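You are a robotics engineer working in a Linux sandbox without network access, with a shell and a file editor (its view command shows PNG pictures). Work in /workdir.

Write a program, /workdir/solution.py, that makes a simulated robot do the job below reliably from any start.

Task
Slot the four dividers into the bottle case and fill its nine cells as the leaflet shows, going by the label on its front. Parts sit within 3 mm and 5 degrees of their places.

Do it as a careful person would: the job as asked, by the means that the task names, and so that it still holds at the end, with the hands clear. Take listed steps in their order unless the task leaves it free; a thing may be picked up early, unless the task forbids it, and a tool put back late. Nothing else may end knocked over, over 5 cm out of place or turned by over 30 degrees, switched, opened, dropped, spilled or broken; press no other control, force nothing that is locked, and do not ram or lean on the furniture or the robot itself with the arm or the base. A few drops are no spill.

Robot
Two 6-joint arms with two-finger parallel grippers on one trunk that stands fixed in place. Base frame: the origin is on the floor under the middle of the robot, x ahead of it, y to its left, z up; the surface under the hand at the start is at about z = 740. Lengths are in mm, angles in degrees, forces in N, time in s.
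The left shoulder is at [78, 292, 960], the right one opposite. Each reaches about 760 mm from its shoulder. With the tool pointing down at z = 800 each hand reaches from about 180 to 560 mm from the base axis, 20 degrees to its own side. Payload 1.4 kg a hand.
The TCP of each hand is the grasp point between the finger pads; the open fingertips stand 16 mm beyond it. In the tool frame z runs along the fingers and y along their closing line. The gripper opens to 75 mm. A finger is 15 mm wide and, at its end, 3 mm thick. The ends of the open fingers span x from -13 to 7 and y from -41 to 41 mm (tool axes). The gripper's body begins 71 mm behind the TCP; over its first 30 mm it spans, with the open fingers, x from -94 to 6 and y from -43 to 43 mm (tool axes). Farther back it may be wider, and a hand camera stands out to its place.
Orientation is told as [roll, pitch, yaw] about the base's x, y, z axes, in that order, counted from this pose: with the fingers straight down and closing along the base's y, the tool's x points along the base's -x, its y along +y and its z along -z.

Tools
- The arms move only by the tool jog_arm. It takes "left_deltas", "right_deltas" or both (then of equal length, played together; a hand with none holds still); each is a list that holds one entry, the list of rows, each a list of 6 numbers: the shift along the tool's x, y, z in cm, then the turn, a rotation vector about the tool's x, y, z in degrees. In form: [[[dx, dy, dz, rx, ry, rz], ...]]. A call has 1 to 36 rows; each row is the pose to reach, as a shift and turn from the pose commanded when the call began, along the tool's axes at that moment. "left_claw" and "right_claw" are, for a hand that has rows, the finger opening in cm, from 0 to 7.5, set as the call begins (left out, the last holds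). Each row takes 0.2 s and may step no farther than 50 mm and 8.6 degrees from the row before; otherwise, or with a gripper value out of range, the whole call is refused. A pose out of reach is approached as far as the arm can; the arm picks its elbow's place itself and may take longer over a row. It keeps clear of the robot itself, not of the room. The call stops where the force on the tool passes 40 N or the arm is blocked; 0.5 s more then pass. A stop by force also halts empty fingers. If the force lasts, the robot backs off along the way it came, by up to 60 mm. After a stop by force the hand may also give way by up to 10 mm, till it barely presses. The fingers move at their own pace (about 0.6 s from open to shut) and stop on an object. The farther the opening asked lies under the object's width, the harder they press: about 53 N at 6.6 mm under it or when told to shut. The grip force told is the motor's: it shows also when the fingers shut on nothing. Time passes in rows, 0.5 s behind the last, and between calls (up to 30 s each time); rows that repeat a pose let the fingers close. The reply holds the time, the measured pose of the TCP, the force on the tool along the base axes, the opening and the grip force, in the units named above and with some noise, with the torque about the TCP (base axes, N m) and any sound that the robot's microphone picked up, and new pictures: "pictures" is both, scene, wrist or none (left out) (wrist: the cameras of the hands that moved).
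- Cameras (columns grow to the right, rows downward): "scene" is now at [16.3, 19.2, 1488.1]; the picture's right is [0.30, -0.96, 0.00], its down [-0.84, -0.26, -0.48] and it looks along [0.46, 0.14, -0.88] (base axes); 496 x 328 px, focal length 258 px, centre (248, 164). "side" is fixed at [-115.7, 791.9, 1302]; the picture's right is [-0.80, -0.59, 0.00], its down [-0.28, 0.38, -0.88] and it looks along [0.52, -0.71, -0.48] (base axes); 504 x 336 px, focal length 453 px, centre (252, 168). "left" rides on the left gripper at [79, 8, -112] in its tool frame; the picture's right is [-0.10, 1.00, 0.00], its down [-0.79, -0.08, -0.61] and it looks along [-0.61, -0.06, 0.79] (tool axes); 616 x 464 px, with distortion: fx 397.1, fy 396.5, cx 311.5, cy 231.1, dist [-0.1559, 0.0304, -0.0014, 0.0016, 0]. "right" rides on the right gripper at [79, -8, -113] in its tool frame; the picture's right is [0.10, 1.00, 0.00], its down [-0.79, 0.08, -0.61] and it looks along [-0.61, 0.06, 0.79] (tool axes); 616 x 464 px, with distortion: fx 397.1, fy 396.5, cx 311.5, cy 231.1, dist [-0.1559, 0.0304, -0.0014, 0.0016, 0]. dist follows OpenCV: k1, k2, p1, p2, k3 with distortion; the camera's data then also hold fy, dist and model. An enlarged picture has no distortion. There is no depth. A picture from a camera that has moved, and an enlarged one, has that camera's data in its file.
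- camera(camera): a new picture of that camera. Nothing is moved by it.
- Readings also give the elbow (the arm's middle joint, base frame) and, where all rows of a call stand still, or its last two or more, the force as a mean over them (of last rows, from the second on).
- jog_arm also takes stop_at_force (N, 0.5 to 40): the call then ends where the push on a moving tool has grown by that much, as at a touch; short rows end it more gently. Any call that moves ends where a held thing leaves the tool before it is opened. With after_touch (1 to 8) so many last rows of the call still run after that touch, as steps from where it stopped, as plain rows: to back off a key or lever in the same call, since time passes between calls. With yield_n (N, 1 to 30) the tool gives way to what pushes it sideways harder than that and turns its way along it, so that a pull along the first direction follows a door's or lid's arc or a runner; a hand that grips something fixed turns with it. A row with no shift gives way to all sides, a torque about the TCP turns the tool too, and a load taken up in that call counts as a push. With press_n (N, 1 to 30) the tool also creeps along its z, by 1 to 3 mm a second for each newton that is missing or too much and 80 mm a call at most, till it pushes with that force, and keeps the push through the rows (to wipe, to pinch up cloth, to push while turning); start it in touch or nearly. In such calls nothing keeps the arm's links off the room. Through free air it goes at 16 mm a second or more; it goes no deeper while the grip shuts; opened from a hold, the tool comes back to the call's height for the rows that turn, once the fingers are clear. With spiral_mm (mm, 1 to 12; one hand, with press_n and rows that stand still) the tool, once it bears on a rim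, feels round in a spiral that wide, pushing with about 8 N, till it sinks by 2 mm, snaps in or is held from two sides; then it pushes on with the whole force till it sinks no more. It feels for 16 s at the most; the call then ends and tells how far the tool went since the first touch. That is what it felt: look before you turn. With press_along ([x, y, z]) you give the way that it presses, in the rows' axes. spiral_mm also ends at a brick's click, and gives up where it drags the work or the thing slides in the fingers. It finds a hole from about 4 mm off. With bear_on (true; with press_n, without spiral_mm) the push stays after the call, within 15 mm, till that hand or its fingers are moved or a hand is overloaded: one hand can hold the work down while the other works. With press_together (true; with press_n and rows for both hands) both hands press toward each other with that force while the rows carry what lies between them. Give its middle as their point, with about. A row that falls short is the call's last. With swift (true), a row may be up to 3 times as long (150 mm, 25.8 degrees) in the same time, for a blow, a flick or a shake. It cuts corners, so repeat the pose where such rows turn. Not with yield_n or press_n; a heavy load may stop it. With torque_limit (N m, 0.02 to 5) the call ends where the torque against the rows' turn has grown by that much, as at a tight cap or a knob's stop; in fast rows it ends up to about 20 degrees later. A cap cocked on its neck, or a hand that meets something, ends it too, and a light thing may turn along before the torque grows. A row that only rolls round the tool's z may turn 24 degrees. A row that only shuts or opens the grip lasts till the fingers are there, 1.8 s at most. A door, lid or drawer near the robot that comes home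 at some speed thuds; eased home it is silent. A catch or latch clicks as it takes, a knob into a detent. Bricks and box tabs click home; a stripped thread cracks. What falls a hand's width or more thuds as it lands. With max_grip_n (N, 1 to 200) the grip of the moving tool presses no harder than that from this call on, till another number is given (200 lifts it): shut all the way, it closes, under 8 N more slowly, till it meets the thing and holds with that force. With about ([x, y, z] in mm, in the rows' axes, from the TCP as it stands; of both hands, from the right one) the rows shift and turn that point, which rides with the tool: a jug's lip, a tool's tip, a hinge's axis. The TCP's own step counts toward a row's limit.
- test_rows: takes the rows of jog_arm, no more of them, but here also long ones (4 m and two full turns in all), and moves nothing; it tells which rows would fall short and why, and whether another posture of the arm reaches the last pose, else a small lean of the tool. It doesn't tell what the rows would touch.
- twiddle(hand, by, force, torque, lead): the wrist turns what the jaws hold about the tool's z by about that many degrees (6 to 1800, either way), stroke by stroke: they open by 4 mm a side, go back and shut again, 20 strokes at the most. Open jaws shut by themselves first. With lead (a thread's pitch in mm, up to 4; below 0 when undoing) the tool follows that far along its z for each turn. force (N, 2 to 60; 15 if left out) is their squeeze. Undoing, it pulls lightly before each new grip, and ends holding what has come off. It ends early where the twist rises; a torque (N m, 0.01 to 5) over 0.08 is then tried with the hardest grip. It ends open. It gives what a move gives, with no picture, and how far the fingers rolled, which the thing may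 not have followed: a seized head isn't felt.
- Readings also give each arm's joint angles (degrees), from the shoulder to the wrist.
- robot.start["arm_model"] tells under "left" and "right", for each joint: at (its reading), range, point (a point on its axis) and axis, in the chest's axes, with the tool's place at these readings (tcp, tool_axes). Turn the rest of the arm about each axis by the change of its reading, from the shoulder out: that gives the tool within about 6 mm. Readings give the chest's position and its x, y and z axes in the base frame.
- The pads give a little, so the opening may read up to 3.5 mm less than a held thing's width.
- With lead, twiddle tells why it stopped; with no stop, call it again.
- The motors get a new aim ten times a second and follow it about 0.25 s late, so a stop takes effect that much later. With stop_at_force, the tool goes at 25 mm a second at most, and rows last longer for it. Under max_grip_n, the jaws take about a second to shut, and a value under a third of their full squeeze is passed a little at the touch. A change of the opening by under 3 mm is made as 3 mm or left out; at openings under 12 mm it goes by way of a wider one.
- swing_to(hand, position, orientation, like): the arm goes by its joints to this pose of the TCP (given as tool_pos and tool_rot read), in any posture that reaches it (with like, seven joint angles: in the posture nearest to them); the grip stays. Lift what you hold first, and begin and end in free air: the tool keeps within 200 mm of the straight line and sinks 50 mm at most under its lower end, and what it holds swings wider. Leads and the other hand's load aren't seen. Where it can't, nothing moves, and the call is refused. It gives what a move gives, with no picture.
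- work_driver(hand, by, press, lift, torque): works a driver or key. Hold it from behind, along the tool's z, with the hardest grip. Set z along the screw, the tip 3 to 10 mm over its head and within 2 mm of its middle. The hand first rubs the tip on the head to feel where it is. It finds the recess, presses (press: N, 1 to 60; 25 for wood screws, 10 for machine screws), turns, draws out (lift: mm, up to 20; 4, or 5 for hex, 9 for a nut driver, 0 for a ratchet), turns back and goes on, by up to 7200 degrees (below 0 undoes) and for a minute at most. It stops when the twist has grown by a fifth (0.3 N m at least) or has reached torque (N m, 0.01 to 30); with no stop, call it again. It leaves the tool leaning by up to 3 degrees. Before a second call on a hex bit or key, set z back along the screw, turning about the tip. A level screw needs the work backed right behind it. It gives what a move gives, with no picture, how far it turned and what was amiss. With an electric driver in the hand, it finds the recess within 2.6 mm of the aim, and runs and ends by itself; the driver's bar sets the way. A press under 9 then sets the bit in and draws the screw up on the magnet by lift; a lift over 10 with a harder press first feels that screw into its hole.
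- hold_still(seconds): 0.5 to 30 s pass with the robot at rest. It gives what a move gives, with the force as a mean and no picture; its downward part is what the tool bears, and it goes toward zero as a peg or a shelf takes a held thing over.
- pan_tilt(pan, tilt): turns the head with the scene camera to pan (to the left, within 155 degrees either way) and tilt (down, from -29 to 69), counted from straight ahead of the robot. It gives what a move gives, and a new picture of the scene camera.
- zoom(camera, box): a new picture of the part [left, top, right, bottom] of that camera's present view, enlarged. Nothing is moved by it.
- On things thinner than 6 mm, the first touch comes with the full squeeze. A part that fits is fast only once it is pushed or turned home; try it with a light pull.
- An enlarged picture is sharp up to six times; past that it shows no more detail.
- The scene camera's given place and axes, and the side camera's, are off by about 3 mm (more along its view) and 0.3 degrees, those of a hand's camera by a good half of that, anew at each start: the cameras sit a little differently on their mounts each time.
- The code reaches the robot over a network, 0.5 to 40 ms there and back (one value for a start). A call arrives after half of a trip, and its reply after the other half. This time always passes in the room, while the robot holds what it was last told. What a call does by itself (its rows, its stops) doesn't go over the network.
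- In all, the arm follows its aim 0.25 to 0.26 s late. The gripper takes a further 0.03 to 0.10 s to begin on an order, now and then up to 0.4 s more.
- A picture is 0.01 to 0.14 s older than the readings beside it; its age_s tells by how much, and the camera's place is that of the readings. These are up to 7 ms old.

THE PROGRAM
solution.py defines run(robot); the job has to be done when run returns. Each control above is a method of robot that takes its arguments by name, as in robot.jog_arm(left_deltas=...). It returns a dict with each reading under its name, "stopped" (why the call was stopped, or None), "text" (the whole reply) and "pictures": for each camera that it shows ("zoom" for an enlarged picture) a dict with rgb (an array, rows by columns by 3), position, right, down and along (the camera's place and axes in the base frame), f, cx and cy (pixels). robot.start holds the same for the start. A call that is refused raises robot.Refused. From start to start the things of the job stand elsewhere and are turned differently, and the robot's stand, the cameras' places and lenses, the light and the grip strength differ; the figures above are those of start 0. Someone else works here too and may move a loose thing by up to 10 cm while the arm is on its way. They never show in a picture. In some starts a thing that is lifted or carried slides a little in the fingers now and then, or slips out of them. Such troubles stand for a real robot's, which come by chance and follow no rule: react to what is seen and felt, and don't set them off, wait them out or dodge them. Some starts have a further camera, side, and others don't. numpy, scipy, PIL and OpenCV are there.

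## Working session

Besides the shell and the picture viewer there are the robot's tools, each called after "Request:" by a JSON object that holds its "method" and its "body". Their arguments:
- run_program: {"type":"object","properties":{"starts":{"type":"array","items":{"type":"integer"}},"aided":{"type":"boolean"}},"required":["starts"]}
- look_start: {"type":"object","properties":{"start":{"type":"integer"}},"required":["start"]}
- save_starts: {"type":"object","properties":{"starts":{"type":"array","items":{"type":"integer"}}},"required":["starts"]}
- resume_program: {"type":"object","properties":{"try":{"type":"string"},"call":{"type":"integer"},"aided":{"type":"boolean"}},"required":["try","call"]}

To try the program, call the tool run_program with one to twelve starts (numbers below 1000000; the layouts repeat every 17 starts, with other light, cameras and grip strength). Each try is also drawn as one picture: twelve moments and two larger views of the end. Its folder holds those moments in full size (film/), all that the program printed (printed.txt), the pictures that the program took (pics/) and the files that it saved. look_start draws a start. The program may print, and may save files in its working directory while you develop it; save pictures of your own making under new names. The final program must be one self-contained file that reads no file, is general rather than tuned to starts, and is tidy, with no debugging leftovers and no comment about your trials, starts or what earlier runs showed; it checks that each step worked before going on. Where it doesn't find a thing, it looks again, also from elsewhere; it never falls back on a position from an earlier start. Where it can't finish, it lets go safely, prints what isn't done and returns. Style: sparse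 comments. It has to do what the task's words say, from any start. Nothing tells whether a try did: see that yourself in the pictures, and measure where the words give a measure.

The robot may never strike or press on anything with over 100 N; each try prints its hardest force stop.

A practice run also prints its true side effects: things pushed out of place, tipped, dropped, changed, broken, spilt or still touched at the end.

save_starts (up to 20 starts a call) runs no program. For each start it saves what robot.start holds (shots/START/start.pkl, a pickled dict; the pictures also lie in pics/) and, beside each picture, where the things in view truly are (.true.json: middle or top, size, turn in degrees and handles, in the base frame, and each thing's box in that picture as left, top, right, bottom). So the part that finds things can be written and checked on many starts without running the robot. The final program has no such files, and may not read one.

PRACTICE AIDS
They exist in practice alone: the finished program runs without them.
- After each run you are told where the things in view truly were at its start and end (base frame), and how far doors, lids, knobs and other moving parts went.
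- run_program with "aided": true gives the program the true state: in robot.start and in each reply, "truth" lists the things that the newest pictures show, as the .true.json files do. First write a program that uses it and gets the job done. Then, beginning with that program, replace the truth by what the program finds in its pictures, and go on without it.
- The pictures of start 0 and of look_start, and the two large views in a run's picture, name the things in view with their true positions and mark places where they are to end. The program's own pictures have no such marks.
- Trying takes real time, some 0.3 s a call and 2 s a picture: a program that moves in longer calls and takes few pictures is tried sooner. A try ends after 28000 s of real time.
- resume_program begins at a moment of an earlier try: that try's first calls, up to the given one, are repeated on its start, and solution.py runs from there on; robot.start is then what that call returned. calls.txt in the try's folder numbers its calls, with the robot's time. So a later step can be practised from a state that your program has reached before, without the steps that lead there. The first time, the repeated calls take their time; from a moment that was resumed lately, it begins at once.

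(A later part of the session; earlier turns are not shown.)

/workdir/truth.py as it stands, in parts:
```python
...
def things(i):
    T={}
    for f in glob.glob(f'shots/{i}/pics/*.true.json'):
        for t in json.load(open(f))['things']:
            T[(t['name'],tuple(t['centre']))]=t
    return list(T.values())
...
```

```bash
cd /workdir; ls; cat src/kin.py; cat src/dev.py; cat mk.sh; cat tile.py; cat truth.py
```

```text
__pycache__
cal12.pkl
exp
g1.py
g2.py
g3.py
g4.py
g5.py
g6.py
kin0.py
mk.sh
pics
reach.py
runs
shots
solution.py
src
start0
tile.py
truth.py
import numpy as np

SIDE = {'left': 1, 'right': -1}
R0 = np.diag([-1.0, 1.0, -1.0])
TCP_OFF = np.array([44.0, 0.0, 166.3])
LIM = np.array([[-148, 173], [-88, 118], [2, 175], [-88, 88], [2, 178], [-118, 118]], float)

def rx(a):
    c, s = np.cos(np.radians(a)), np.sin(np.radians(a))
    return np.array([[1, 0, 0], [0, c, -s], [0, s, c]])
def ry(a):
    c, s = np.cos(np.radians(a)), np.sin(np.radians(a))
    return np.array([[c, 0, s], [0, 1, 0], [-s, 0, c]])
def rz(a):
    c, s = np.cos(np.radians(a)), np.sin(np.radians(a))
    return np.array([[c, -s, 0], [s, c, 0], [0, 0, 1]])
def rpy(r):
    return rz(r[2]) @ ry(r[1]) @ rx(r[0]) @ R0

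def fk(hand, q):
    s = SIDE[hand]
    A = rz(-s * q[0]); th = q[1] + q[2] + q[3] - 180
    W = np.array([60, 300 * s, 960.0]) + A @ (np.array([20, 0, 0]) + ry(q[1]) @ [0, 0, 264] + ry(q[1] + q[2] - 90) @ [245, 0, 60] + ry(th) @ [0, 0, -74])
    R = A @ ry(th) @ rx(s * (q[4] - 90)) @ rz(s * q[5]) @ R0
    return W + R @ TCP_OFF, R

def ik(hand, p, R):
    s = SIDE[hand]
    W = p - R @ TCP_OFF - np.array([60, 300 * s, 960.0])
    phi = np.degrees(np.arctan2(W[1], W[0]))
    M = rz(-phi) @ R @ R0
    th = np.degrees(np.arctan2(M[0, 2], M[2, 2])); a = np.degrees(np.arcsin(np.clip(-M[1, 2], -1, 1))); b = np.degrees(np.arctan2(M[1, 0], M[1, 1]))
    r = np.hypot(W[0], W[1]) - 20 + 74 * np.sin(np.radians(th)); z = W[2] + 74 * np.cos(np.radians(th))
    d = np.hypot(r, z); L1, L2 = 264.0, np.hypot(245, 60)
    e = np.degrees(np.arccos(np.clip((d * d - L1 * L1 - L2 * L2) / (2 * L1 * L2), -1, 1)))
    q2 = np.degrees(np.arctan2(r, z) - np.arctan2(L2 * np.sin(np.radians(e)), L1 + L2 * np.cos(np.radians(e))))
    q4 = e + np.degrees(np.arctan2(60, 245))
    q = np.array([-s * phi, q2, q4, th + 180 - q2 - q4, 90 + s * a, s * b])
    return q, L1 + L2 - d

def jac(hand, q):
    p, R = fk(hand, q); J = np.zeros((6, 6))
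    for j in range(6):
        d = np.array(q, float); d[j] += 1e-3
        p2, R2 = fk(hand, d); S = R2 @ R.T
        J[:3, j] = (p2 - p) / 1e-3; J[3:, j] = np.degrees([S[2, 1], S[0, 2], S[1, 0]]) / 1e-3
    return J
import cv2, pickle, time
from scipy.spatial.transform import Rotation as Rot
def rotvec(R): return np.degrees(Rot.from_matrix(R).as_rotvec())
def rotmat(v): return Rot.from_rotvec(np.radians(v)).as_matrix()
def ori(yaw,t=0,lean=0): return rz(yaw)@ry(-t)@rx(lean)@R0
np.set_printoptions(precision=2,suppress=True,linewidth=200)
LOG=[]
class Dev:
    def __init__(s,robot):
        s.robot=robot; s.r=dict(robot.start); s.cmd={h:s.pose(h) for h in SIDE}; s.n=0
    def pose(s,h): return np.array(s.r[h+'_tool_pos'],float),rpy(s.r[h+'_tool_rot'])
    def call(s,name,tag='',**k):
        r=getattr(s.robot,name)(**k); s.r.update({a:b for a,b in r.items() if a!='pictures'}); s.n+=1
        LOG.append(dict(n=s.n,name=name,tag=tag,args=k,reply=r,cmd=dict(s.cmd),state={a:b for a,b in s.r.items() if a not in('pictures','arm_model')}))
        return r
    def move(s,h,p,R,step=30,turn=6,claw=None,hold=0,tag='',**k):
        p0,Ra=s.cmd[h]; d=Ra.T@(np.array(p,float)-p0); w=rotvec(Ra.T@R)
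        n=max(1,int(np.ceil(max(np.linalg.norm(d)/step,np.linalg.norm(w)/turn))))
        if n+hold>36:
            s.move(h,p0+Ra@d/2,Ra@rotmat(w/2),step,turn,claw,**k); return s.move(h,p,R,step,turn,claw,hold,tag,**k)
        rows=[[*map(float,d*min(i,n)/n/10),*map(float,w*min(i,n)/n)] for i in range(1,n+1+hold)]
        k[h+'_deltas']=[rows]
        if claw is not None: k[h+'_claw']=claw/10
        s.cmd[h]=(np.array(p,float),R)
        r=s.call('jog_arm',tag,**k)
        pm,Rm=s.pose(h)
        print(s.n,tag,h,'t=%.1f'%r['time_s'],'cmd',np.array(p,float),'err',pm-p,rotvec(Rm@R.T),'F',r[h+'_wrist_force'],'w',r[h+'_gripper_width'],r['stopped'] or '')
        return r
    def done(s):
        pickle.dump(LOG,open('log.pkl','wb'))
#!/bin/bash
cd /workdir; cat src/kin.py src/dev.py "$@" > solution.py; python3 -m py_compile solution.py
import cv2,sys,numpy as np
def tile(L,out='/workdir/pics/a.png',cols=3,scale=1.0,w=None):
    L=[cv2.imread(x) if isinstance(x,str) else x for x in L]
    H=max(x.shape[0] for x in L);W=max(x.shape[1] for x in L)
    L=[cv2.copyMakeBorder(x,0,H-x.shape[0],0,W-x.shape[1],0) for x in L]
    while len(L)%cols: L.append(np.zeros_like(L[0]))
    M=np.vstack([np.hstack(L[i:i+cols]) for i in range(0,len(L),cols)])
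    if w: scale=w/M.shape[1]
    cv2.imwrite(out,cv2.resize(M,None,fx=scale,fy=scale,interpolation=cv2.INTER_AREA if scale<1 else cv2.INTER_CUBIC))
if __name__=='__main__': tile(sys.argv[3:],cols=int(sys.argv[1]),w=int(sys.argv[2]))
import json,glob,pickle
def things(i):
    T={}
    for f in glob.glob(f'shots/{i}/pics/*.true.json'):
        for t in json.load(open(f))['things']:
            T[(t['name'],tuple(t['centre']))]=t
    return list(T.values())
if __name__=='__main__':
  for i in range(17):
    s=pickle.load(open(f'shots/{i}/start.pkl','rb'))
    T=things(i)
    print(i,'L',s['left_tool_pos'],'R',s['right_tool_pos'],s['head pan, tilt'],list(s['pictures']), s['chest position'])
    for t in T:
        if 'bottle' not in t['name'] or 'case' in t['name']:
            if t['name']!='divider': print('   ',t['name'],t['centre'],t['size'],t['yaw'],t['foot_top_z'])
    print('    div',[(t['centre'][:2],t['yaw']) for t in T if t['name']=='divider'], set(tuple(t['size']) for t in T if t['name']=='divider'))
    print('    bot',[(t['name'][:4],int(t['centre'][0]),int(t['centre'][1])) for t in T if t['name'].endswith('bottle')],set(tuple(t['size']) for t in T if t['name'].endswith('bottle')))
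```

```bash
cd /workdir; cat g3.py; cat g4.py; cat g6.py; cat exp/e3.py
```

```text
import sys; sys.path.insert(0,'src')
from kin import *
import cv2,pickle
from scipy.spatial.transform import Rotation as Rot
from scipy.optimize import least_squares
from tile import tile
np.set_printoptions(precision=2,suppress=True,linewidth=200)
def rotmat(v): return Rot.from_rotvec(np.radians(v)).as_matrix()
def rotvec(R): return np.degrees(Rot.from_matrix(R).as_rotvec())
class View:
    def __init__(s,p):
        s.rgb=p['rgb']; s.pos=np.array(p['position'],float); A=np.array([p['right'],p['down'],p['along']]).T
        u,_,v=np.linalg.svd(A); s.R=u@v
        s.fx=p['f'];s.fy=p.get('fy',p['f']);s.c=np.array([p['cx'],p['cy']]);s.d=p.get('dist',np.zeros(5))
        f=s.rgb.astype(np.float32); t=f.sum(2)
        s.feat=np.dstack([np.log(t+30),3*(f[...,0]-f[...,2])/(t+30)]); s.dark=cv2.dilate((cv2.blur(f.max(2),(9,9))<32).astype(np.uint8),np.ones((13,13)))
    def px(s,C):
        x,y=C[...,0]/C[...,2],C[...,1]/C[...,2]; r=np.minimum(x*x+y*y,2); k1,k2,p1,p2,k3=s.d; g=1+r*(k1+r*(k2+r*k3))
        return np.stack([s.fx*(x*g+2*p1*x*y+p2*(r+2*x*x)),s.fy*(y*g+p1*(r+2*y*y)+2*p2*x*y)],-1)+s.c
G0=dict(W=79.5,H=85.5,Wi=71.5,Wo=76.5,Hl=82,P=24.5,g=2.2,F=4)
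def model(G,eye):
    S=[];B=[]
    def seg(k,a,b,o,kind,cl,n=12):
        R=rz(90*k);a=np.array(a,float);b=np.array(b,float)
        for t in (np.arange(n)+.5)/n: S.append([*(R@(a+(b-a)*t)),*(R@(b-a)/np.linalg.norm(b-a)),*(R@o),kind,cl])
    W,H,Wi,Wo,Hl,P,g,F=[G[k] for k in G0]
    for k in range(4):
        e=rz(-90*k)@eye
        if e[0]>80: seg(k,[W,-75,0],[W,75,0],[0,0,1],1,1,25)
        else: seg(k,[W,-75,H],[W,75,H],[-1,0,0],1,0,25)
        if (e[0]>80)!=(e[1]>80): seg(k,[W,W,5],[W,W,80],[-1,-1,0],1,2)
        for c in(-48,0,48):
            seg(k,[Wi,c-16,Hl],[Wi,c+16,Hl],[1,0,0],0,3,8)
            if e[0]<0: seg(k,[Wo,c-16,Hl],[Wo,c+16,Hl],[-1,0,0],0,4,8)
            if e[0]<0: seg(k,[Wi,c-16,F],[Wi,c+16,F],[-1,0,0],0,6,8)
        if e[0]<30:
          for sg in(-1,1):
            for d in(-1,1):
                if d*(e[1]-sg*P)>0: seg(k,[Wi,sg*P+d*g,10],[Wi,sg*P+d*g,72],[0,d,0],0,5)
    return np.array(S)
def visible(S,eye):
    P=S[:,:3];D=eye-P;ok=np.ones(len(P),bool)
    for k in range(4):
        R=rz(90*k); p=P@R;d=D@R
        lo=np.array([72.5,-78.5,1]);hi=np.array([78.5,78.5,81])
        for lo,hi in(([72.5,-78.5,1],[78.5,78.5,81]),([77,-78.5,1],[78.5,78.5,85])):
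            a=(np.array(lo)-p)/d;b=(np.array(hi)-p)/d
            t0=np.minimum(a,b).max(1);t1=np.maximum(a,b).min(1)
            ok&=~((t1>t0)&(t1>0.02))
    return ok
def prof(v,uv,n,kind,s):
    t=n[:,::-1]*[1,-1];out=0
    for o in(-1.5,0,1.5):
        X=(uv[:,None]+s[None,:,None]*n[:,None]+o*t[:,None]).astype(np.float32)
        f=cv2.remap(v.feat,X[...,0],X[...,1],cv2.INTER_LINEAR,borderMode=cv2.BORDER_REPLICATE)
        out=out+f[np.arange(len(uv)),:,kind]
    return out/3
def cam(v,x): return v.pos+x[:3],rotmat(x[3:6])@v.R
def proj(v,x,P):
    p,R=cam(v,x); return v.px((P-p)@R)
def normals(v,x,S):
    uv=proj(v,x,S[:,:3]);t=proj(v,x,S[:,:3]+S[:,3:6])-uv;o=proj(v,x,S[:,:3]+S[:,6:9])-uv
    n=t[:,::-1]*[1,-1];n/=np.linalg.norm(n,axis=1)[:,None];n*=np.sign((n*o).sum(1))[:,None]
    return uv,n
def match(v,x,G,r):
    S=model(G,cam(v,x)[0]);uv,n=normals(v,x,S);h,w=v.rgb.shape[:2]
    ok=visible(S,cam(v,x)[0])&(uv>3).all(1)&(uv<[w-4,h-4]).all(1)
    ok&=v.dark[np.clip(uv[:,1],0,h-1).astype(int),np.clip(uv[:,0],0,w-1).astype(int)]==0
    s=np.arange(-r-1.5,r+1.6,.5);f=prof(v,uv,n,S[:,9].astype(int),s);g=f[:,4:]-f[:,:-4];s=s[2:-2]
    pk=(g[:,1:-1]>g[:,:-2])&(g[:,1:-1]>=g[:,2:])&(g[:,1:-1]>.12)
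    sc=pk*np.minimum(g[:,1:-1],.6)*np.exp(-(s[1:-1]/r)**2);i=sc.argmax(1)+1;ok&=sc.max(1)>0;a=np.arange(len(i))
    y0,y1,y2=g[a,i-1],g[a,i],g[a,i+1];off=s[i]+.25*(y0-y2)/np.minimum(y0-2*y1+y2,-1e-6)
    return ok,uv+n*off[:,None],n,cam(v,x)[0]
def coarse(v,G):
    x=np.zeros(6);S=model(G,v.pos);S=S[visible(S,v.pos)]
    f=cv2.GaussianBlur(v.feat,(0,0),2.5);gx=cv2.Sobel(f,-1,1,0)/8;gy=cv2.Sobel(f,-1,0,1)/8;best=(-1e9,)
    for a in np.arange(-7,7.1,.7):
      for b in np.arange(-7,7.1,.7):
        for c in(-3,-1,1,3):
            x[3:]=v.R@[a,b,c];uv,n=normals(v,x,S[::3]);h,w=v.rgb.shape[:2];k=S[::3,9].astype(int)
            X=np.clip(uv[:,0],0,w-1).astype(int);Y=np.clip(uv[:,1],0,h-1).astype(int)
            sc=np.clip(gx[Y,X,k]*n[:,0]+gy[Y,X,k]*n[:,1],0,.08).sum()
            if sc>best[0]:best=(sc,x.copy())
    return best[1]
def fit(v,G,x):
    for r in(10,7,5,3,2,2):
        ok,m,n,eye=match(v,x,G,r);P=model(G,eye)[ok,:3]
        x=least_squares(lambda x:((proj(v,x,P)-m[ok])*n[ok]).sum(1),x,loss='cauchy',f_scale=r/4).x
    return x
if __name__=='__main__':
    L=pickle.load(open('runs/003_start0/log.pkl','rb'));V=[];X=[];E=[]
    Rc=rz(98);pc=np.array([434,213,740.])
    for e in L:
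        for p in e['reply'].get('pictures',{}).values():
            v=View(p);v.pos=Rc.T@(v.pos-pc);v.R=Rc.T@v.R;V.append(v);X.append(fit(v,G0,coarse(v,G0)));E.append(e)
    G=dict(G0);free=['H','Wi','Wo','Hl','P','g','F']
    for it in range(3):
        M=[match(v,x,G,[3,2,2][it]) for v,x in zip(V,X)]
        def res(z):
            g=dict(G);g.update(zip(free,z))
            return np.concatenate([((proj(v,z[len(free)+6*i:][:6],model(g,m[3])[m[0],:3])-m[1][m[0]])*m[2][m[0]]).sum(1) for i,(v,m) in enumerate(zip(V,M))])
        z=least_squares(res,np.r_[[G[k] for k in free],np.concatenate(X)],loss='cauchy',f_scale=.5,max_nfev=4).x
        G.update(zip(free,z));X=list(z[len(free):].reshape(-1,6));print({k:round(float(a),2) for k,a in G.items()},np.median(abs(res(z))))
    ims=[]
    for v,x,e in zip(V,X,E):
        p,R=cam(v,x);tp=Rc.T@(np.array(e['state']['left_tool_pos'])-pc);d=p+rotmat(x[3:])@(tp-v.pos)-tp
        print(e['n'],np.delete(e['state']['left_joint angles'],2),'cam',Rc@x[:3],'rot',Rc@x[3:],'tcp',Rc@d)
        im=cv2.resize(v.rgb[:,:,::-1],None,fx=1,fy=1);S=model(G,p);ok=match(v,x,G,2)[0]
        for u,o in zip(proj(v,x,S[:,:3]),ok):cv2.circle(im,tuple(np.int32(u*16)),14,(0,255,0) if o else(0,0,255),-1,cv2.LINE_AA,4)
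        ims.append(im)
    tile([ims[i] for i in(1,2,7,9)],cols=2)
from g3 import *
import g3
# unbiased edge localisation on plain colours
def match2(v,x,G,r):
    ok,m,n,eye=match(v,x,G,r)
    s=np.arange(-3,3.01,.25);t=n[:,::-1]*[1,-1];f=0;rgb=v.rgb.astype(np.float32)
    for o in(-1.5,0,1.5):
        X=(m[:,None]+s[None,:,None]*n[:,None]+o*t[:,None]).astype(np.float32)
        f=f+cv2.remap(rgb,X[...,0],X[...,1],cv2.INTER_LINEAR,borderMode=cv2.BORDER_REPLICATE)
    d=f[:,18]-f[:,6];d/=np.linalg.norm(d,axis=1)[:,None]+1e-6
    y=(f*d[:,None]).sum(2);g=np.maximum(y[:,4:]-y[:,:-4],0)[:,3:-3];ss=s[2:-2][3:-3]
    w=np.maximum(g-.5*g.max(1)[:,None],0)+1e-9
    return ok,m+n*((w*ss).sum(1)/w.sum(1))[:,None],n,eye
if __name__=='__main__':
    L=pickle.load(open('runs/005_start12/log.pkl','rb'));V=[];X=[];E=[]
    Rc=rz(173);pc=np.array([476,96,740.]);G=dict(W=79.5,H=85.7,Wi=71.3,Wo=76.5,Hl=82,P=23.8,g=1.8,F=4)
    for e in L[:121]:
        for p in e['reply'].get('pictures',{}).values():
            v=View(p);v.pos=Rc.T@(v.pos-pc);v.R=Rc.T@v.R;V.append(v);X.append(fit(v,G,coarse(v,G)));E.append(e)
    free=['H','Wi','Wo','Hl','P','g','F']
    for it in range(4):
        M=[match2(v,x,G,2) for v,x in zip(V,X)]
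        A=0;b=0;X2=[];rs=[]
        for v,x,m in zip(V,X,M):
            def res(z):
                g=dict(G);g.update(zip(free,z[6:]));return ((proj(v,z[:6],model(g,m[3])[m[0],:3])-m[1][m[0]])*m[2][m[0]]).sum(1)
            P=model(G,m[3])[m[0],:3]
            x=least_squares(lambda x:((proj(v,x,P)-m[1][m[0]])*m[2][m[0]]).sum(1),x,loss='cauchy',f_scale=.4).x;X2.append(x)
            z=np.r_[x,[G[k] for k in free]];r=res(z);J=np.array([(res(z+1e-3*e)-r)/1e-3 for e in np.eye(len(z))]).T;w=1/(1+(r/.4)**2)
            H=J.T@(J*w[:,None]);g=J.T@(w*r);K=H[6:,:6]@np.linalg.inv(H[:6,:6]);A=A+H[6:,6:]-K@H[:6,6:];b=b+g[6:]-K@g[:6];rs.append((np.median(abs(r)),m[0].sum(),H[:6,:6]))
        X=X2
        for k,d in zip(free,np.linalg.solve(A,-b)):G[k]+=d
        print({k:round(float(a),2) for k,a in G.items()},np.median([r[0] for r in rs]))
    out=[]
    for v,x,e,r in zip(V,X,E,rs):
        p,R=cam(v,x);out.append(dict(n=e['n'],h=e['h'],q=e['q'],q0=e['q0'],tag=e['tag'],p=Rc@p+pc,R=Rc@R,p0=Rc@v.pos+pc,Rr=Rc@v.R,med=r[0],cnt=r[1],H=r[2],Rc=Rc))
    pickle.dump(out,open('cal12.pkl','wb'))
import sys; sys.path.insert(0,'src')
from kin import *
import pickle
from scipy.spatial.transform import Rotation as Rot
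from scipy.optimize import least_squares
np.set_printoptions(precision=2,suppress=True,linewidth=200)
def rotmat(v): return Rot.from_rotvec(np.radians(v)).as_matrix()
def rotvec(R): return np.degrees(Rot.from_matrix(R).as_rotvec())
def grav(h,q):
    # unit-ish gravity moments about each joint
    s=SIDE[h];a2=np.radians(q[1]);a3=np.radians(q[1]+q[2]-13.76)
    J=jac(h,q);p,R=fk(h,q);c=R@[-35,0,-95]
    hand=np.radians(1)**-1*(J[2]+np.cross(np.radians(J[3:].T),c)[:,2])*-1/1000   # m
    t=hand*1.0; t[1]+=.264*np.sin(a2)*2.0+.252*np.sin(a3)*1.0; t[2]+=.252*np.sin(a3)*1.0
    return t
C=pickle.load(open(sys.argv[1],'rb'))
terms={'sh':3,'rot':3,'link':4,'off':6,'cam':6,'world':3,'sag':6,'lash':6,'gain':6,'tcp':6,'base':6}
PR=dict(off=[5]*6,cam=[1.5]*3+[.2]*3,world=[1]*3,sag=[3]*6,lash=[.3]*6,gain=[2]*6,tcp=[20]*3+[5]*3,base=[30]*3+[1]*3,sh=[30]*3,rot=[30]*3,link=[5]*4)
def pred(c,P):
    h=c['h'];q=c['q'];p,R=fk(h,q);cp=R.T@(c['p0']-p);cR=R.T@c['Rr']
    qt=q+P['off']+P['sag']*c['g']+P['lash']*np.sign(q-c['q0'])+P['gain']*(q-[20,20,85,60,90,0])/57
    p,R=fk(h,qt)
    A=rz(-SIDE[h]*qt[0]);p=p+P['sh']+A@(P['rot']+ry(qt[1])@[0,0,P['link'][0]]+ry(qt[1]+qt[2]-103.8)@[P['link'][1],0,0]+ry(qt[1:4].sum()-180)@[P['link'][2],0,P['link'][3]])+R@P['tcp'][:3];R=R@rotmat(P['tcp'][3:])
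    b=np.array([60,300*SIDE[h],920]);B=rotmat(P['base'][3:]);p=b+B@(p-b)+P['base'][:3];R=B@R
    p,R=p+R@(cp+P['cam'][:3]),R@rotmat(P['cam'][3:])@cR
    W=rz(P['world'][2]);o=np.array([476,96,740]);return o+W@(p-o)+[*P['world'][:2],0],W@R
for h in SIDE:
  D=[c for c in C if c['h']==h and c['med']<.25 and not(h=='left' and c['q'][3]>77)]
  for c in D:c['g']=grav(h,c['q'])
  for use in [u.split() for u in sys.argv[2:]]:
    use=use+['world']
    def unpack(x):
        P={k:np.zeros(n) for k,n in terms.items()};i=0
        for k in use:P[k]=x[i:i+terms[k]];i+=terms[k]
        return P
    def err(x):
        P=unpack(x);o=[]
        for c in D:
            p,R=pred(c,P);o.append(np.r_[c['Rc'].T@(p-c['p']),c['Rc'].T@rotvec(R@c['R'].T)])
        return np.array(o)
    Ws=[np.linalg.cholesky(np.linalg.inv(np.linalg.inv(c['H'])*1+np.diag([.2]*3+[.04]*3)**2)).T for c in D]
    def res(x):
        P=unpack(x);return np.r_[np.concatenate([w@e for w,e in zip(Ws,err(x))]),x/np.concatenate([PR[k] for k in use]),P['world']/[.3,.3,.3]]
    s=least_squares(res,np.zeros(sum(terms[k] for k in use)),method='lm');e=err(s.x)
    print(h,use,'cost %.0f'%s.cost,'rms',e.std(0));print('    ',{k:v.round(2).tolist() for k,v in unpack(s.x).items() if k in use})
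  if h=='left':
    for c,x in zip(D,e):print(c['n'],c['q'].round(0),np.sign(c['q']-c['q0']).astype(int),x)
BAND=np.array([.4,1.4,.85,.75,.5,.55])
def okq(h,p,R,m0=12):
    q,m=ik(h,np.array(p,float),R); return q if m>m0 and (q>LIM[:,0]+4).all() and (q<LIM[:,1]-4).all() else None
def readq(D,h): return ik(h,*D.pose(h))[0]
def jgo(D,h,q,tag='',claw=None,fast=1,**k):
    q0=readq(D,h); d=q-q0
    pts=[fk(h,q0+d*t) for t in np.linspace(0,1,9)]
    n=max(sum(np.linalg.norm(a[0]-b[0]) for a,b in zip(pts,pts[1:]))/32,sum(np.linalg.norm(rotvec(a[1].T@b[1])) for a,b in zip(pts,pts[1:]))/5)
    if n>26:
        jgo(D,h,q0+d/2,claw=claw); return jgo(D,h,q,tag,claw,fast,**k)
    n=int(np.ceil(n))+2
    t=np.arange(1,n+1)/n; t=t*t*(3-2*t)
    sg=np.sign(d)*(abs(d)>.07)
    Q=[q0+d*u+sg*BAND*min(1,(i+1)/2) for i,u in enumerate(t)]
    p0,Ra=D.cmd[h]; rows=[]
    for x in Q:
        p,R=fk(h,x); rows.append([*map(float,Ra.T@(p-p0)/10),*map(float,rotvec(Ra.T@R))])
    k[h+'_deltas']=[rows]
    if claw is not None: k[h+'_claw']=claw/10
    D.cmd[h]=(p,R)
    r=D.call('jog_arm',tag,**k); LOG[-1].update(h=h,q0=q0,qd=q,qc=Q[-1],q=readq(D,h))
    if r['stopped']: D.cmd[h]=D.pose(h)
    print(D.n,tag,h,'d',d,'res',readq(D,h)-q,D.pose(h)[0]-fk(h,q)[0],r['stopped'] or '')
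    return r
def run(robot):
    D=Dev(robot); rng=np.random.default_rng(1)
    c=[t for t in robot.start['truth'] if t['name']=='bottle case'][0]; C=np.array(c['centre'])
    for h in ('right','left'):
        s=SIDE[h]; o='left' if h=='right' else 'right'
        jgo(D,o,okq(o,[240,-s*480,990],ori(-s*40,0)))
        n=0
        while n<26:
            R=ori(rng.uniform(-100,100),rng.uniform(-25,45),rng.uniform(-20,20))
            ax=R@np.array([-.5+rng.uniform(-.08,.08),rng.uniform(-.2,.2),.86]); p=C-ax*rng.uniform(230,420)-R@[79,0,-112]
            q=okq(h,p,R)
            if q is None or p[2]<935 or p[0]>520 or p[0]<200 or p[2]>1100 or (p+R@[79,0,-112])[2]<960: continue
            q0=readq(D,h)
            if min(fk(h,q0+(q-q0)*t)[0][2] for t in np.linspace(0,1,20))<925: continue
            n+=1
            jgo(D,h,q,'view',claw=40,pictures='wrist')
            if n%4==0:
                sg=np.sign(q-q0)
                jgo(D,h,q+2.5*sg,'away'); jgo(D,h,q,'back',pictures='wrist')
                for a in (1,.5,.25): jgo(D,h,q+rng.uniform(-a,a,6),'small')
    h='left'; a=c['yaw']%90; a-=90*(a>45)
    W=C*[1,1,0]+rz(a)@[0,76,0]
    D.move(h,W+[0,0,930],ori(a,20),claw=50)
    D.move(h,W+[0,0,800],ori(a,20),step=10,stop_at_force=25,pictures='wrist')
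    D.move(h,*D.cmd[h],claw=0,hold=5,max_grip_n=25,pictures='wrist')
    D.move(h,W+[-110,0,800],ori(a+40,20),step=5,turn=2,pictures='both')
    D.move(h,*D.cmd[h],claw=30,hold=3)
    D.move(h,D.cmd[h][0]+[0,0,120],D.cmd[h][1],hold=1)
    D.done()
```

```bash
cd /workdir; ls runs/*; ls runs/007_start0/pics; python3 tile.py 2 1400 start0/pics/000_scene.png start0/pics/000_side.png start0/pics/000_left.png start0/pics/000_right.png; cp pics/a.png pics/b.png; python3 tile.py 3 1500 runs/007_start0/pics/*zoom.png; cat exp/e4.py
```

```text
runs/002_start2:
bot.png
calls.txt
case.png
film
film.png
leaf.png
leaf1.png
leaf2.png
leaf3.png
leaf4.png
pics
printed.txt
rack.png
solution.py

runs/003_start0:
calls.txt
film
film.png
log.pkl
pics
printed.txt
solution.py

runs/004_start0:
calls.txt
film
film.png
log.pkl
pics
printed.txt
solution.py

runs/005_start12:
calls.txt
film
film.png
log.pkl
pics
printed.txt
solution.py

runs/006_start0:
calls.txt
film
film.png
log.pkl
pics
printed.txt
solution.py

runs/007_start0:
calls.txt
film
film.png
log.pkl
pics
printed.txt
solution.py
000_left.json
000_left.png
000_right.json
000_right.png
000_scene.json
000_scene.png
000_side.json
000_side.png
002_left.json
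002_left.png
004_left.json
004_left.png
004_scene.json
004_scene.png
005_left.json
005_left.png
007_scene.json
007_scene.png
008_scene.json
008_scene.png
010_zoom.json
010_zoom.png
011_zoom.json
011_zoom.png
014_zoom.json
014_zoom.png
015_zoom.json
015_zoom.png
017_zoom.json
017_zoom.png
018_zoom.json
018_zoom.png
021_zoom.json
021_zoom.png
022_zoom.json
022_zoom.png
def run(robot):
    D=Dev(robot); h='left'
    K=np.array([398,444,0.]); A=rz(-9)
    D.move(h,K+A@[-50,-10,900],ori(81,0),claw=0,hold=3)
    D.move(h,K+A@[-50,-10,762],ori(81,0),step=10,pictures='wrist')
    D.move(h,K+A@[-50,-100,762],ori(81,0),step=4,pictures='both')
    D.move(h,K+A@[-50,-10,762],ori(81,0),step=10,pictures='wrist')
    D.move(h,D.cmd[h][0]+[0,0,150],ori(81,0))
    D.call('pan_tilt',pan=10,tilt=55)
    eye=D.call('camera',camera='scene')['pictures']['scene']
    p=np.array([300,110,930.])
    def shot():
        c=D.pose(h)[0]+D.pose(h)[1]@[-10,0,-80]-eye['position']; z=c@eye['along']; u=248+eye['f']*(c@eye['right'])/z; v=164+eye['f']*(c@eye['down'])/z
        D.call('zoom',camera='scene',box=[u-93,v-62,u+93,v+62])
    for yaw,t,lean,claw in [(-75,0,-35,30),(-75,0,-35,0),(20,-20,0,30),(-75,0,0,30),(20,50,0,30),(60,0,20,30)]:
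        R=ori(yaw,t,lean); print(ik(h,p,R))
        q,m=ik(h,p,R)
        if m<5 or (q<LIM[:,0]).any() or (q>LIM[:,1]).any(): continue
        D.move(h,p,R,claw=claw,hold=2); shot()
        D.call('zoom',camera='side',box=[190,20,400,160])
    D.done()
```

View /workdir/pics/b.png

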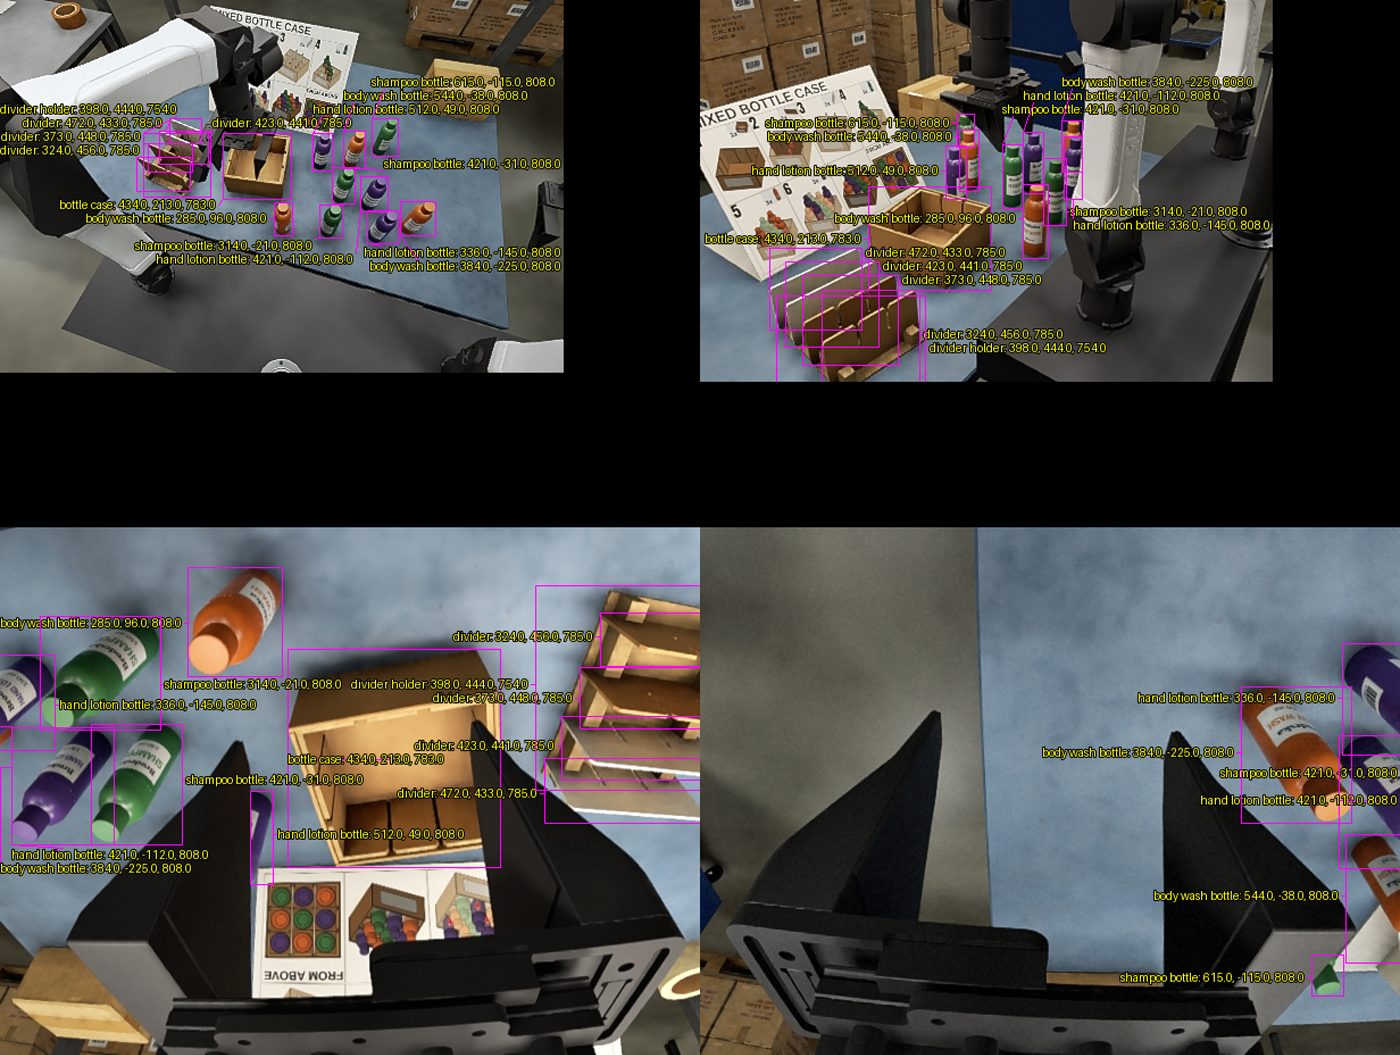

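View /workdir/pics/a.png

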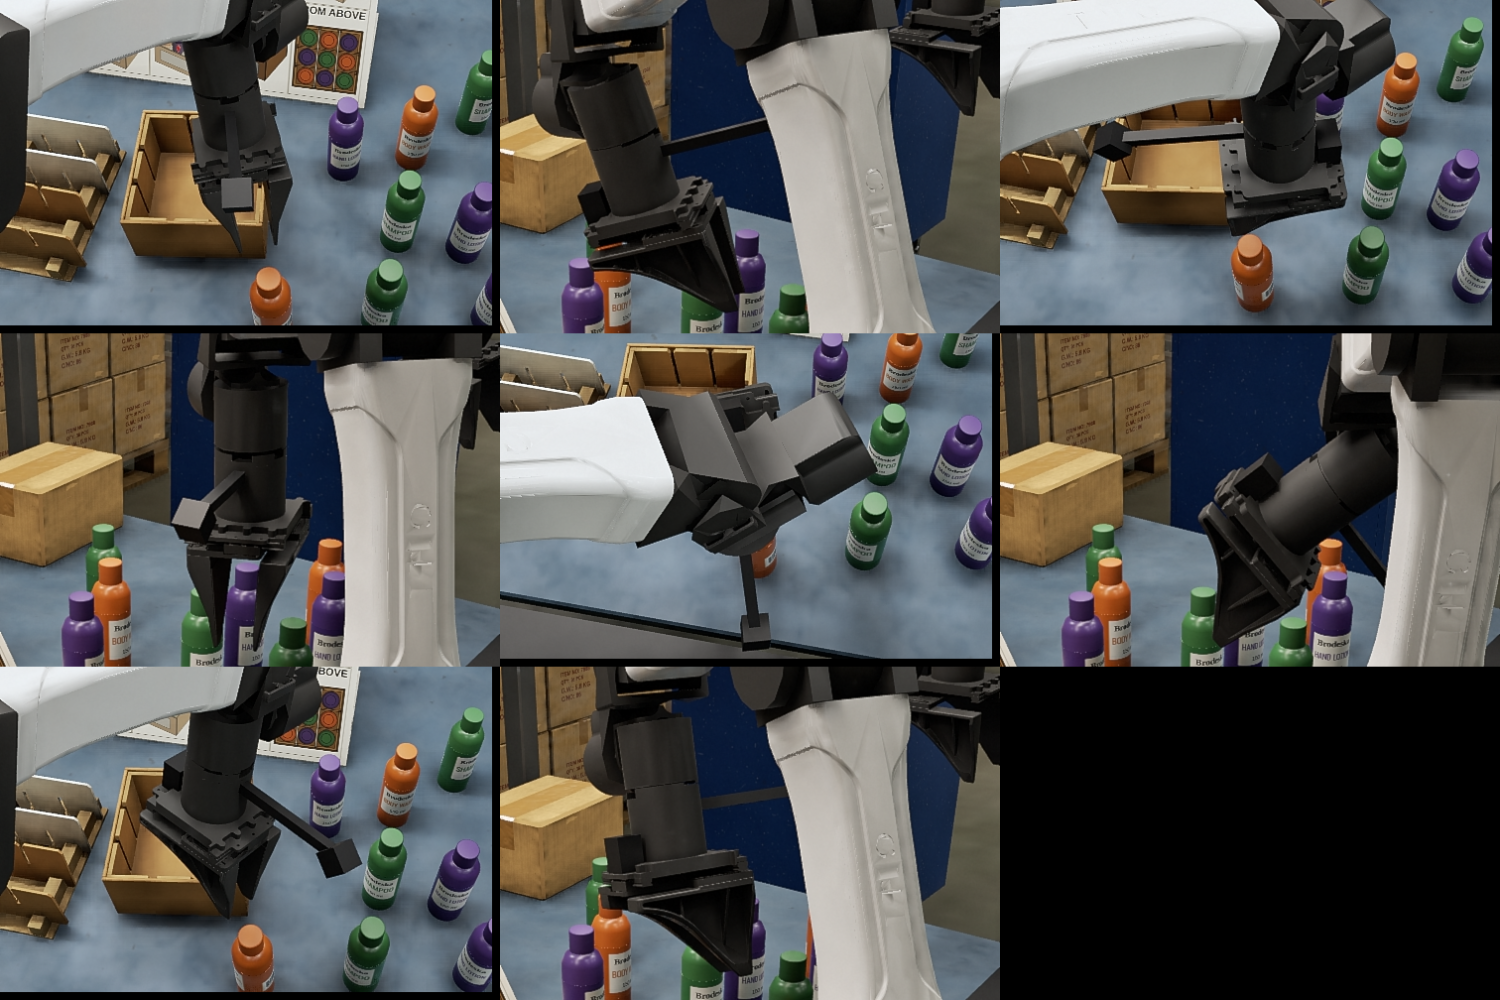

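```bash
cd /workdir; df -h . /tmp | cat; ls runs/004_start0/pics/*.png | xargs -n1 basename | tr '\n' ' '; python3 - <<'E'
from truth import things
import numpy as np
for i in range(17):
    T=things(i); c=[t for t in T if t['name']=='bottle case'][0]; k=[t for t in T if t['name']=='divider holder']
    print(i,'case',c['centre'],c['yaw'],'rack',[(t['centre'],t['yaw']) for t in k],[(t['name'],t['centre'],t['size'],t['yaw']) for t in T if t['name'] not in('bottle case','divider holder','divider') and not t['name'].endswith('bottle')])
E
python3 tile.py 4 1800 $(ls runs/004_start0/pics/*.png | grep -v 000_ | head -24)
```

```text
Filesystem      Size  Used Avail Use% Mounted on
/dev/vda        252G  1.6G   80G   2% /
/dev/vda        252G  1.6G   80G   2% /
000_left.png 000_right.png 000_scene.png 000_side.png 001_left.png 002_left.png 003_left.png 005_left.png 006_left.png 007_left.png 009_left.png 010_zoom.png 013_zoom.png 014_right.png 015_right.png 016_right.png 018_right.png 019_right.png 020_right.png 023_left.png 023_scene.png 024_right.png 024_scene.png 025_left.png 025_scene.png 026_right.png 026_scene.png 027_left.png 027_scene.png 031_left.png 032_left.png 038_left.png 039_left.png 040_left.png 040_scene.png 041_left.png 041_scene.png 0 case [434.0, 213.0, 783.0] 98.0 rack [([398.0, 444.0, 754.0], -99.0)] []
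1 case [496.0, 177.0, 783.0] -80.0 rack [([457.0, 400.0, 754.0], -83.0)] []
2 case [502.0, 181.0, 783.0] 96.0 rack [([491.0, 381.0, 754.0], -96.0)] []
3 case [325.0, 107.0, 783.0] -164.0 rack [([307.0, 336.0, 754.0], -55.0)] [('leaflet', [673.0, 82.0, 873.0], [420.0, 193.0, 265.0], -84.0)]
4 case [422.0, -29.0, 783.0] -77.0 rack [([344.0, 163.0, 754.0], -93.0)] [('leaflet', [654.0, 85.0, 873.0], [420.0, 193.0, 265.0], -86.0)]
5 case [375.0, 27.0, 783.0] 0.0 rack [([444.0, 289.0, 754.0], -79.0)] []
6 case [483.0, 25.0, 783.0] -177.0 rack [([465.0, 304.0, 754.0], -80.0)] [('leaflet', [726.0, 84.0, 873.0], [420.0, 193.0, 265.0], -88.0)]
7 case [543.0, 167.0, 783.0] -8.0 rack [([521.0, 419.0, 754.0], -75.0)] []
8 case [548.0, 119.0, 783.0] 59.0 rack [([484.0, 385.0, 754.0], -119.0)] []
9 case [514.0, 153.0, 783.0] 90.0 rack [([551.0, 369.0, 754.0], -107.0)] []
10 case [488.0, 154.0, 783.0] -66.0 rack [([529.0, 428.0, 754.0], -126.0)] []
11 case [392.0, 57.0, 783.0] -101.0 rack [([352.0, 291.0, 754.0], -118.0)] []
12 case [476.0, 96.0, 783.0] 173.0 rack [([496.0, 304.0, 754.0], -92.0)] []
13 case [389.0, 217.0, 783.0] 137.0 rack [([464.0, 469.0, 754.0], -77.0)] []
14 case [436.0, 30.0, 783.0] 145.0 rack [([387.0, 276.0, 754.0], -98.0)] [('leaflet', [686.0, -34.0, 873.0], [420.0, 193.0, 265.0], -84.0)]
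15 case [431.0, 4.0, 783.0] -19.0 rack [([474.0, 225.0, 754.0], -76.0)] []
16 case [422.0, 194.0, 783.0] 76.0 rack [([496.0, 445.0, 754.0], -92.0)] []
```

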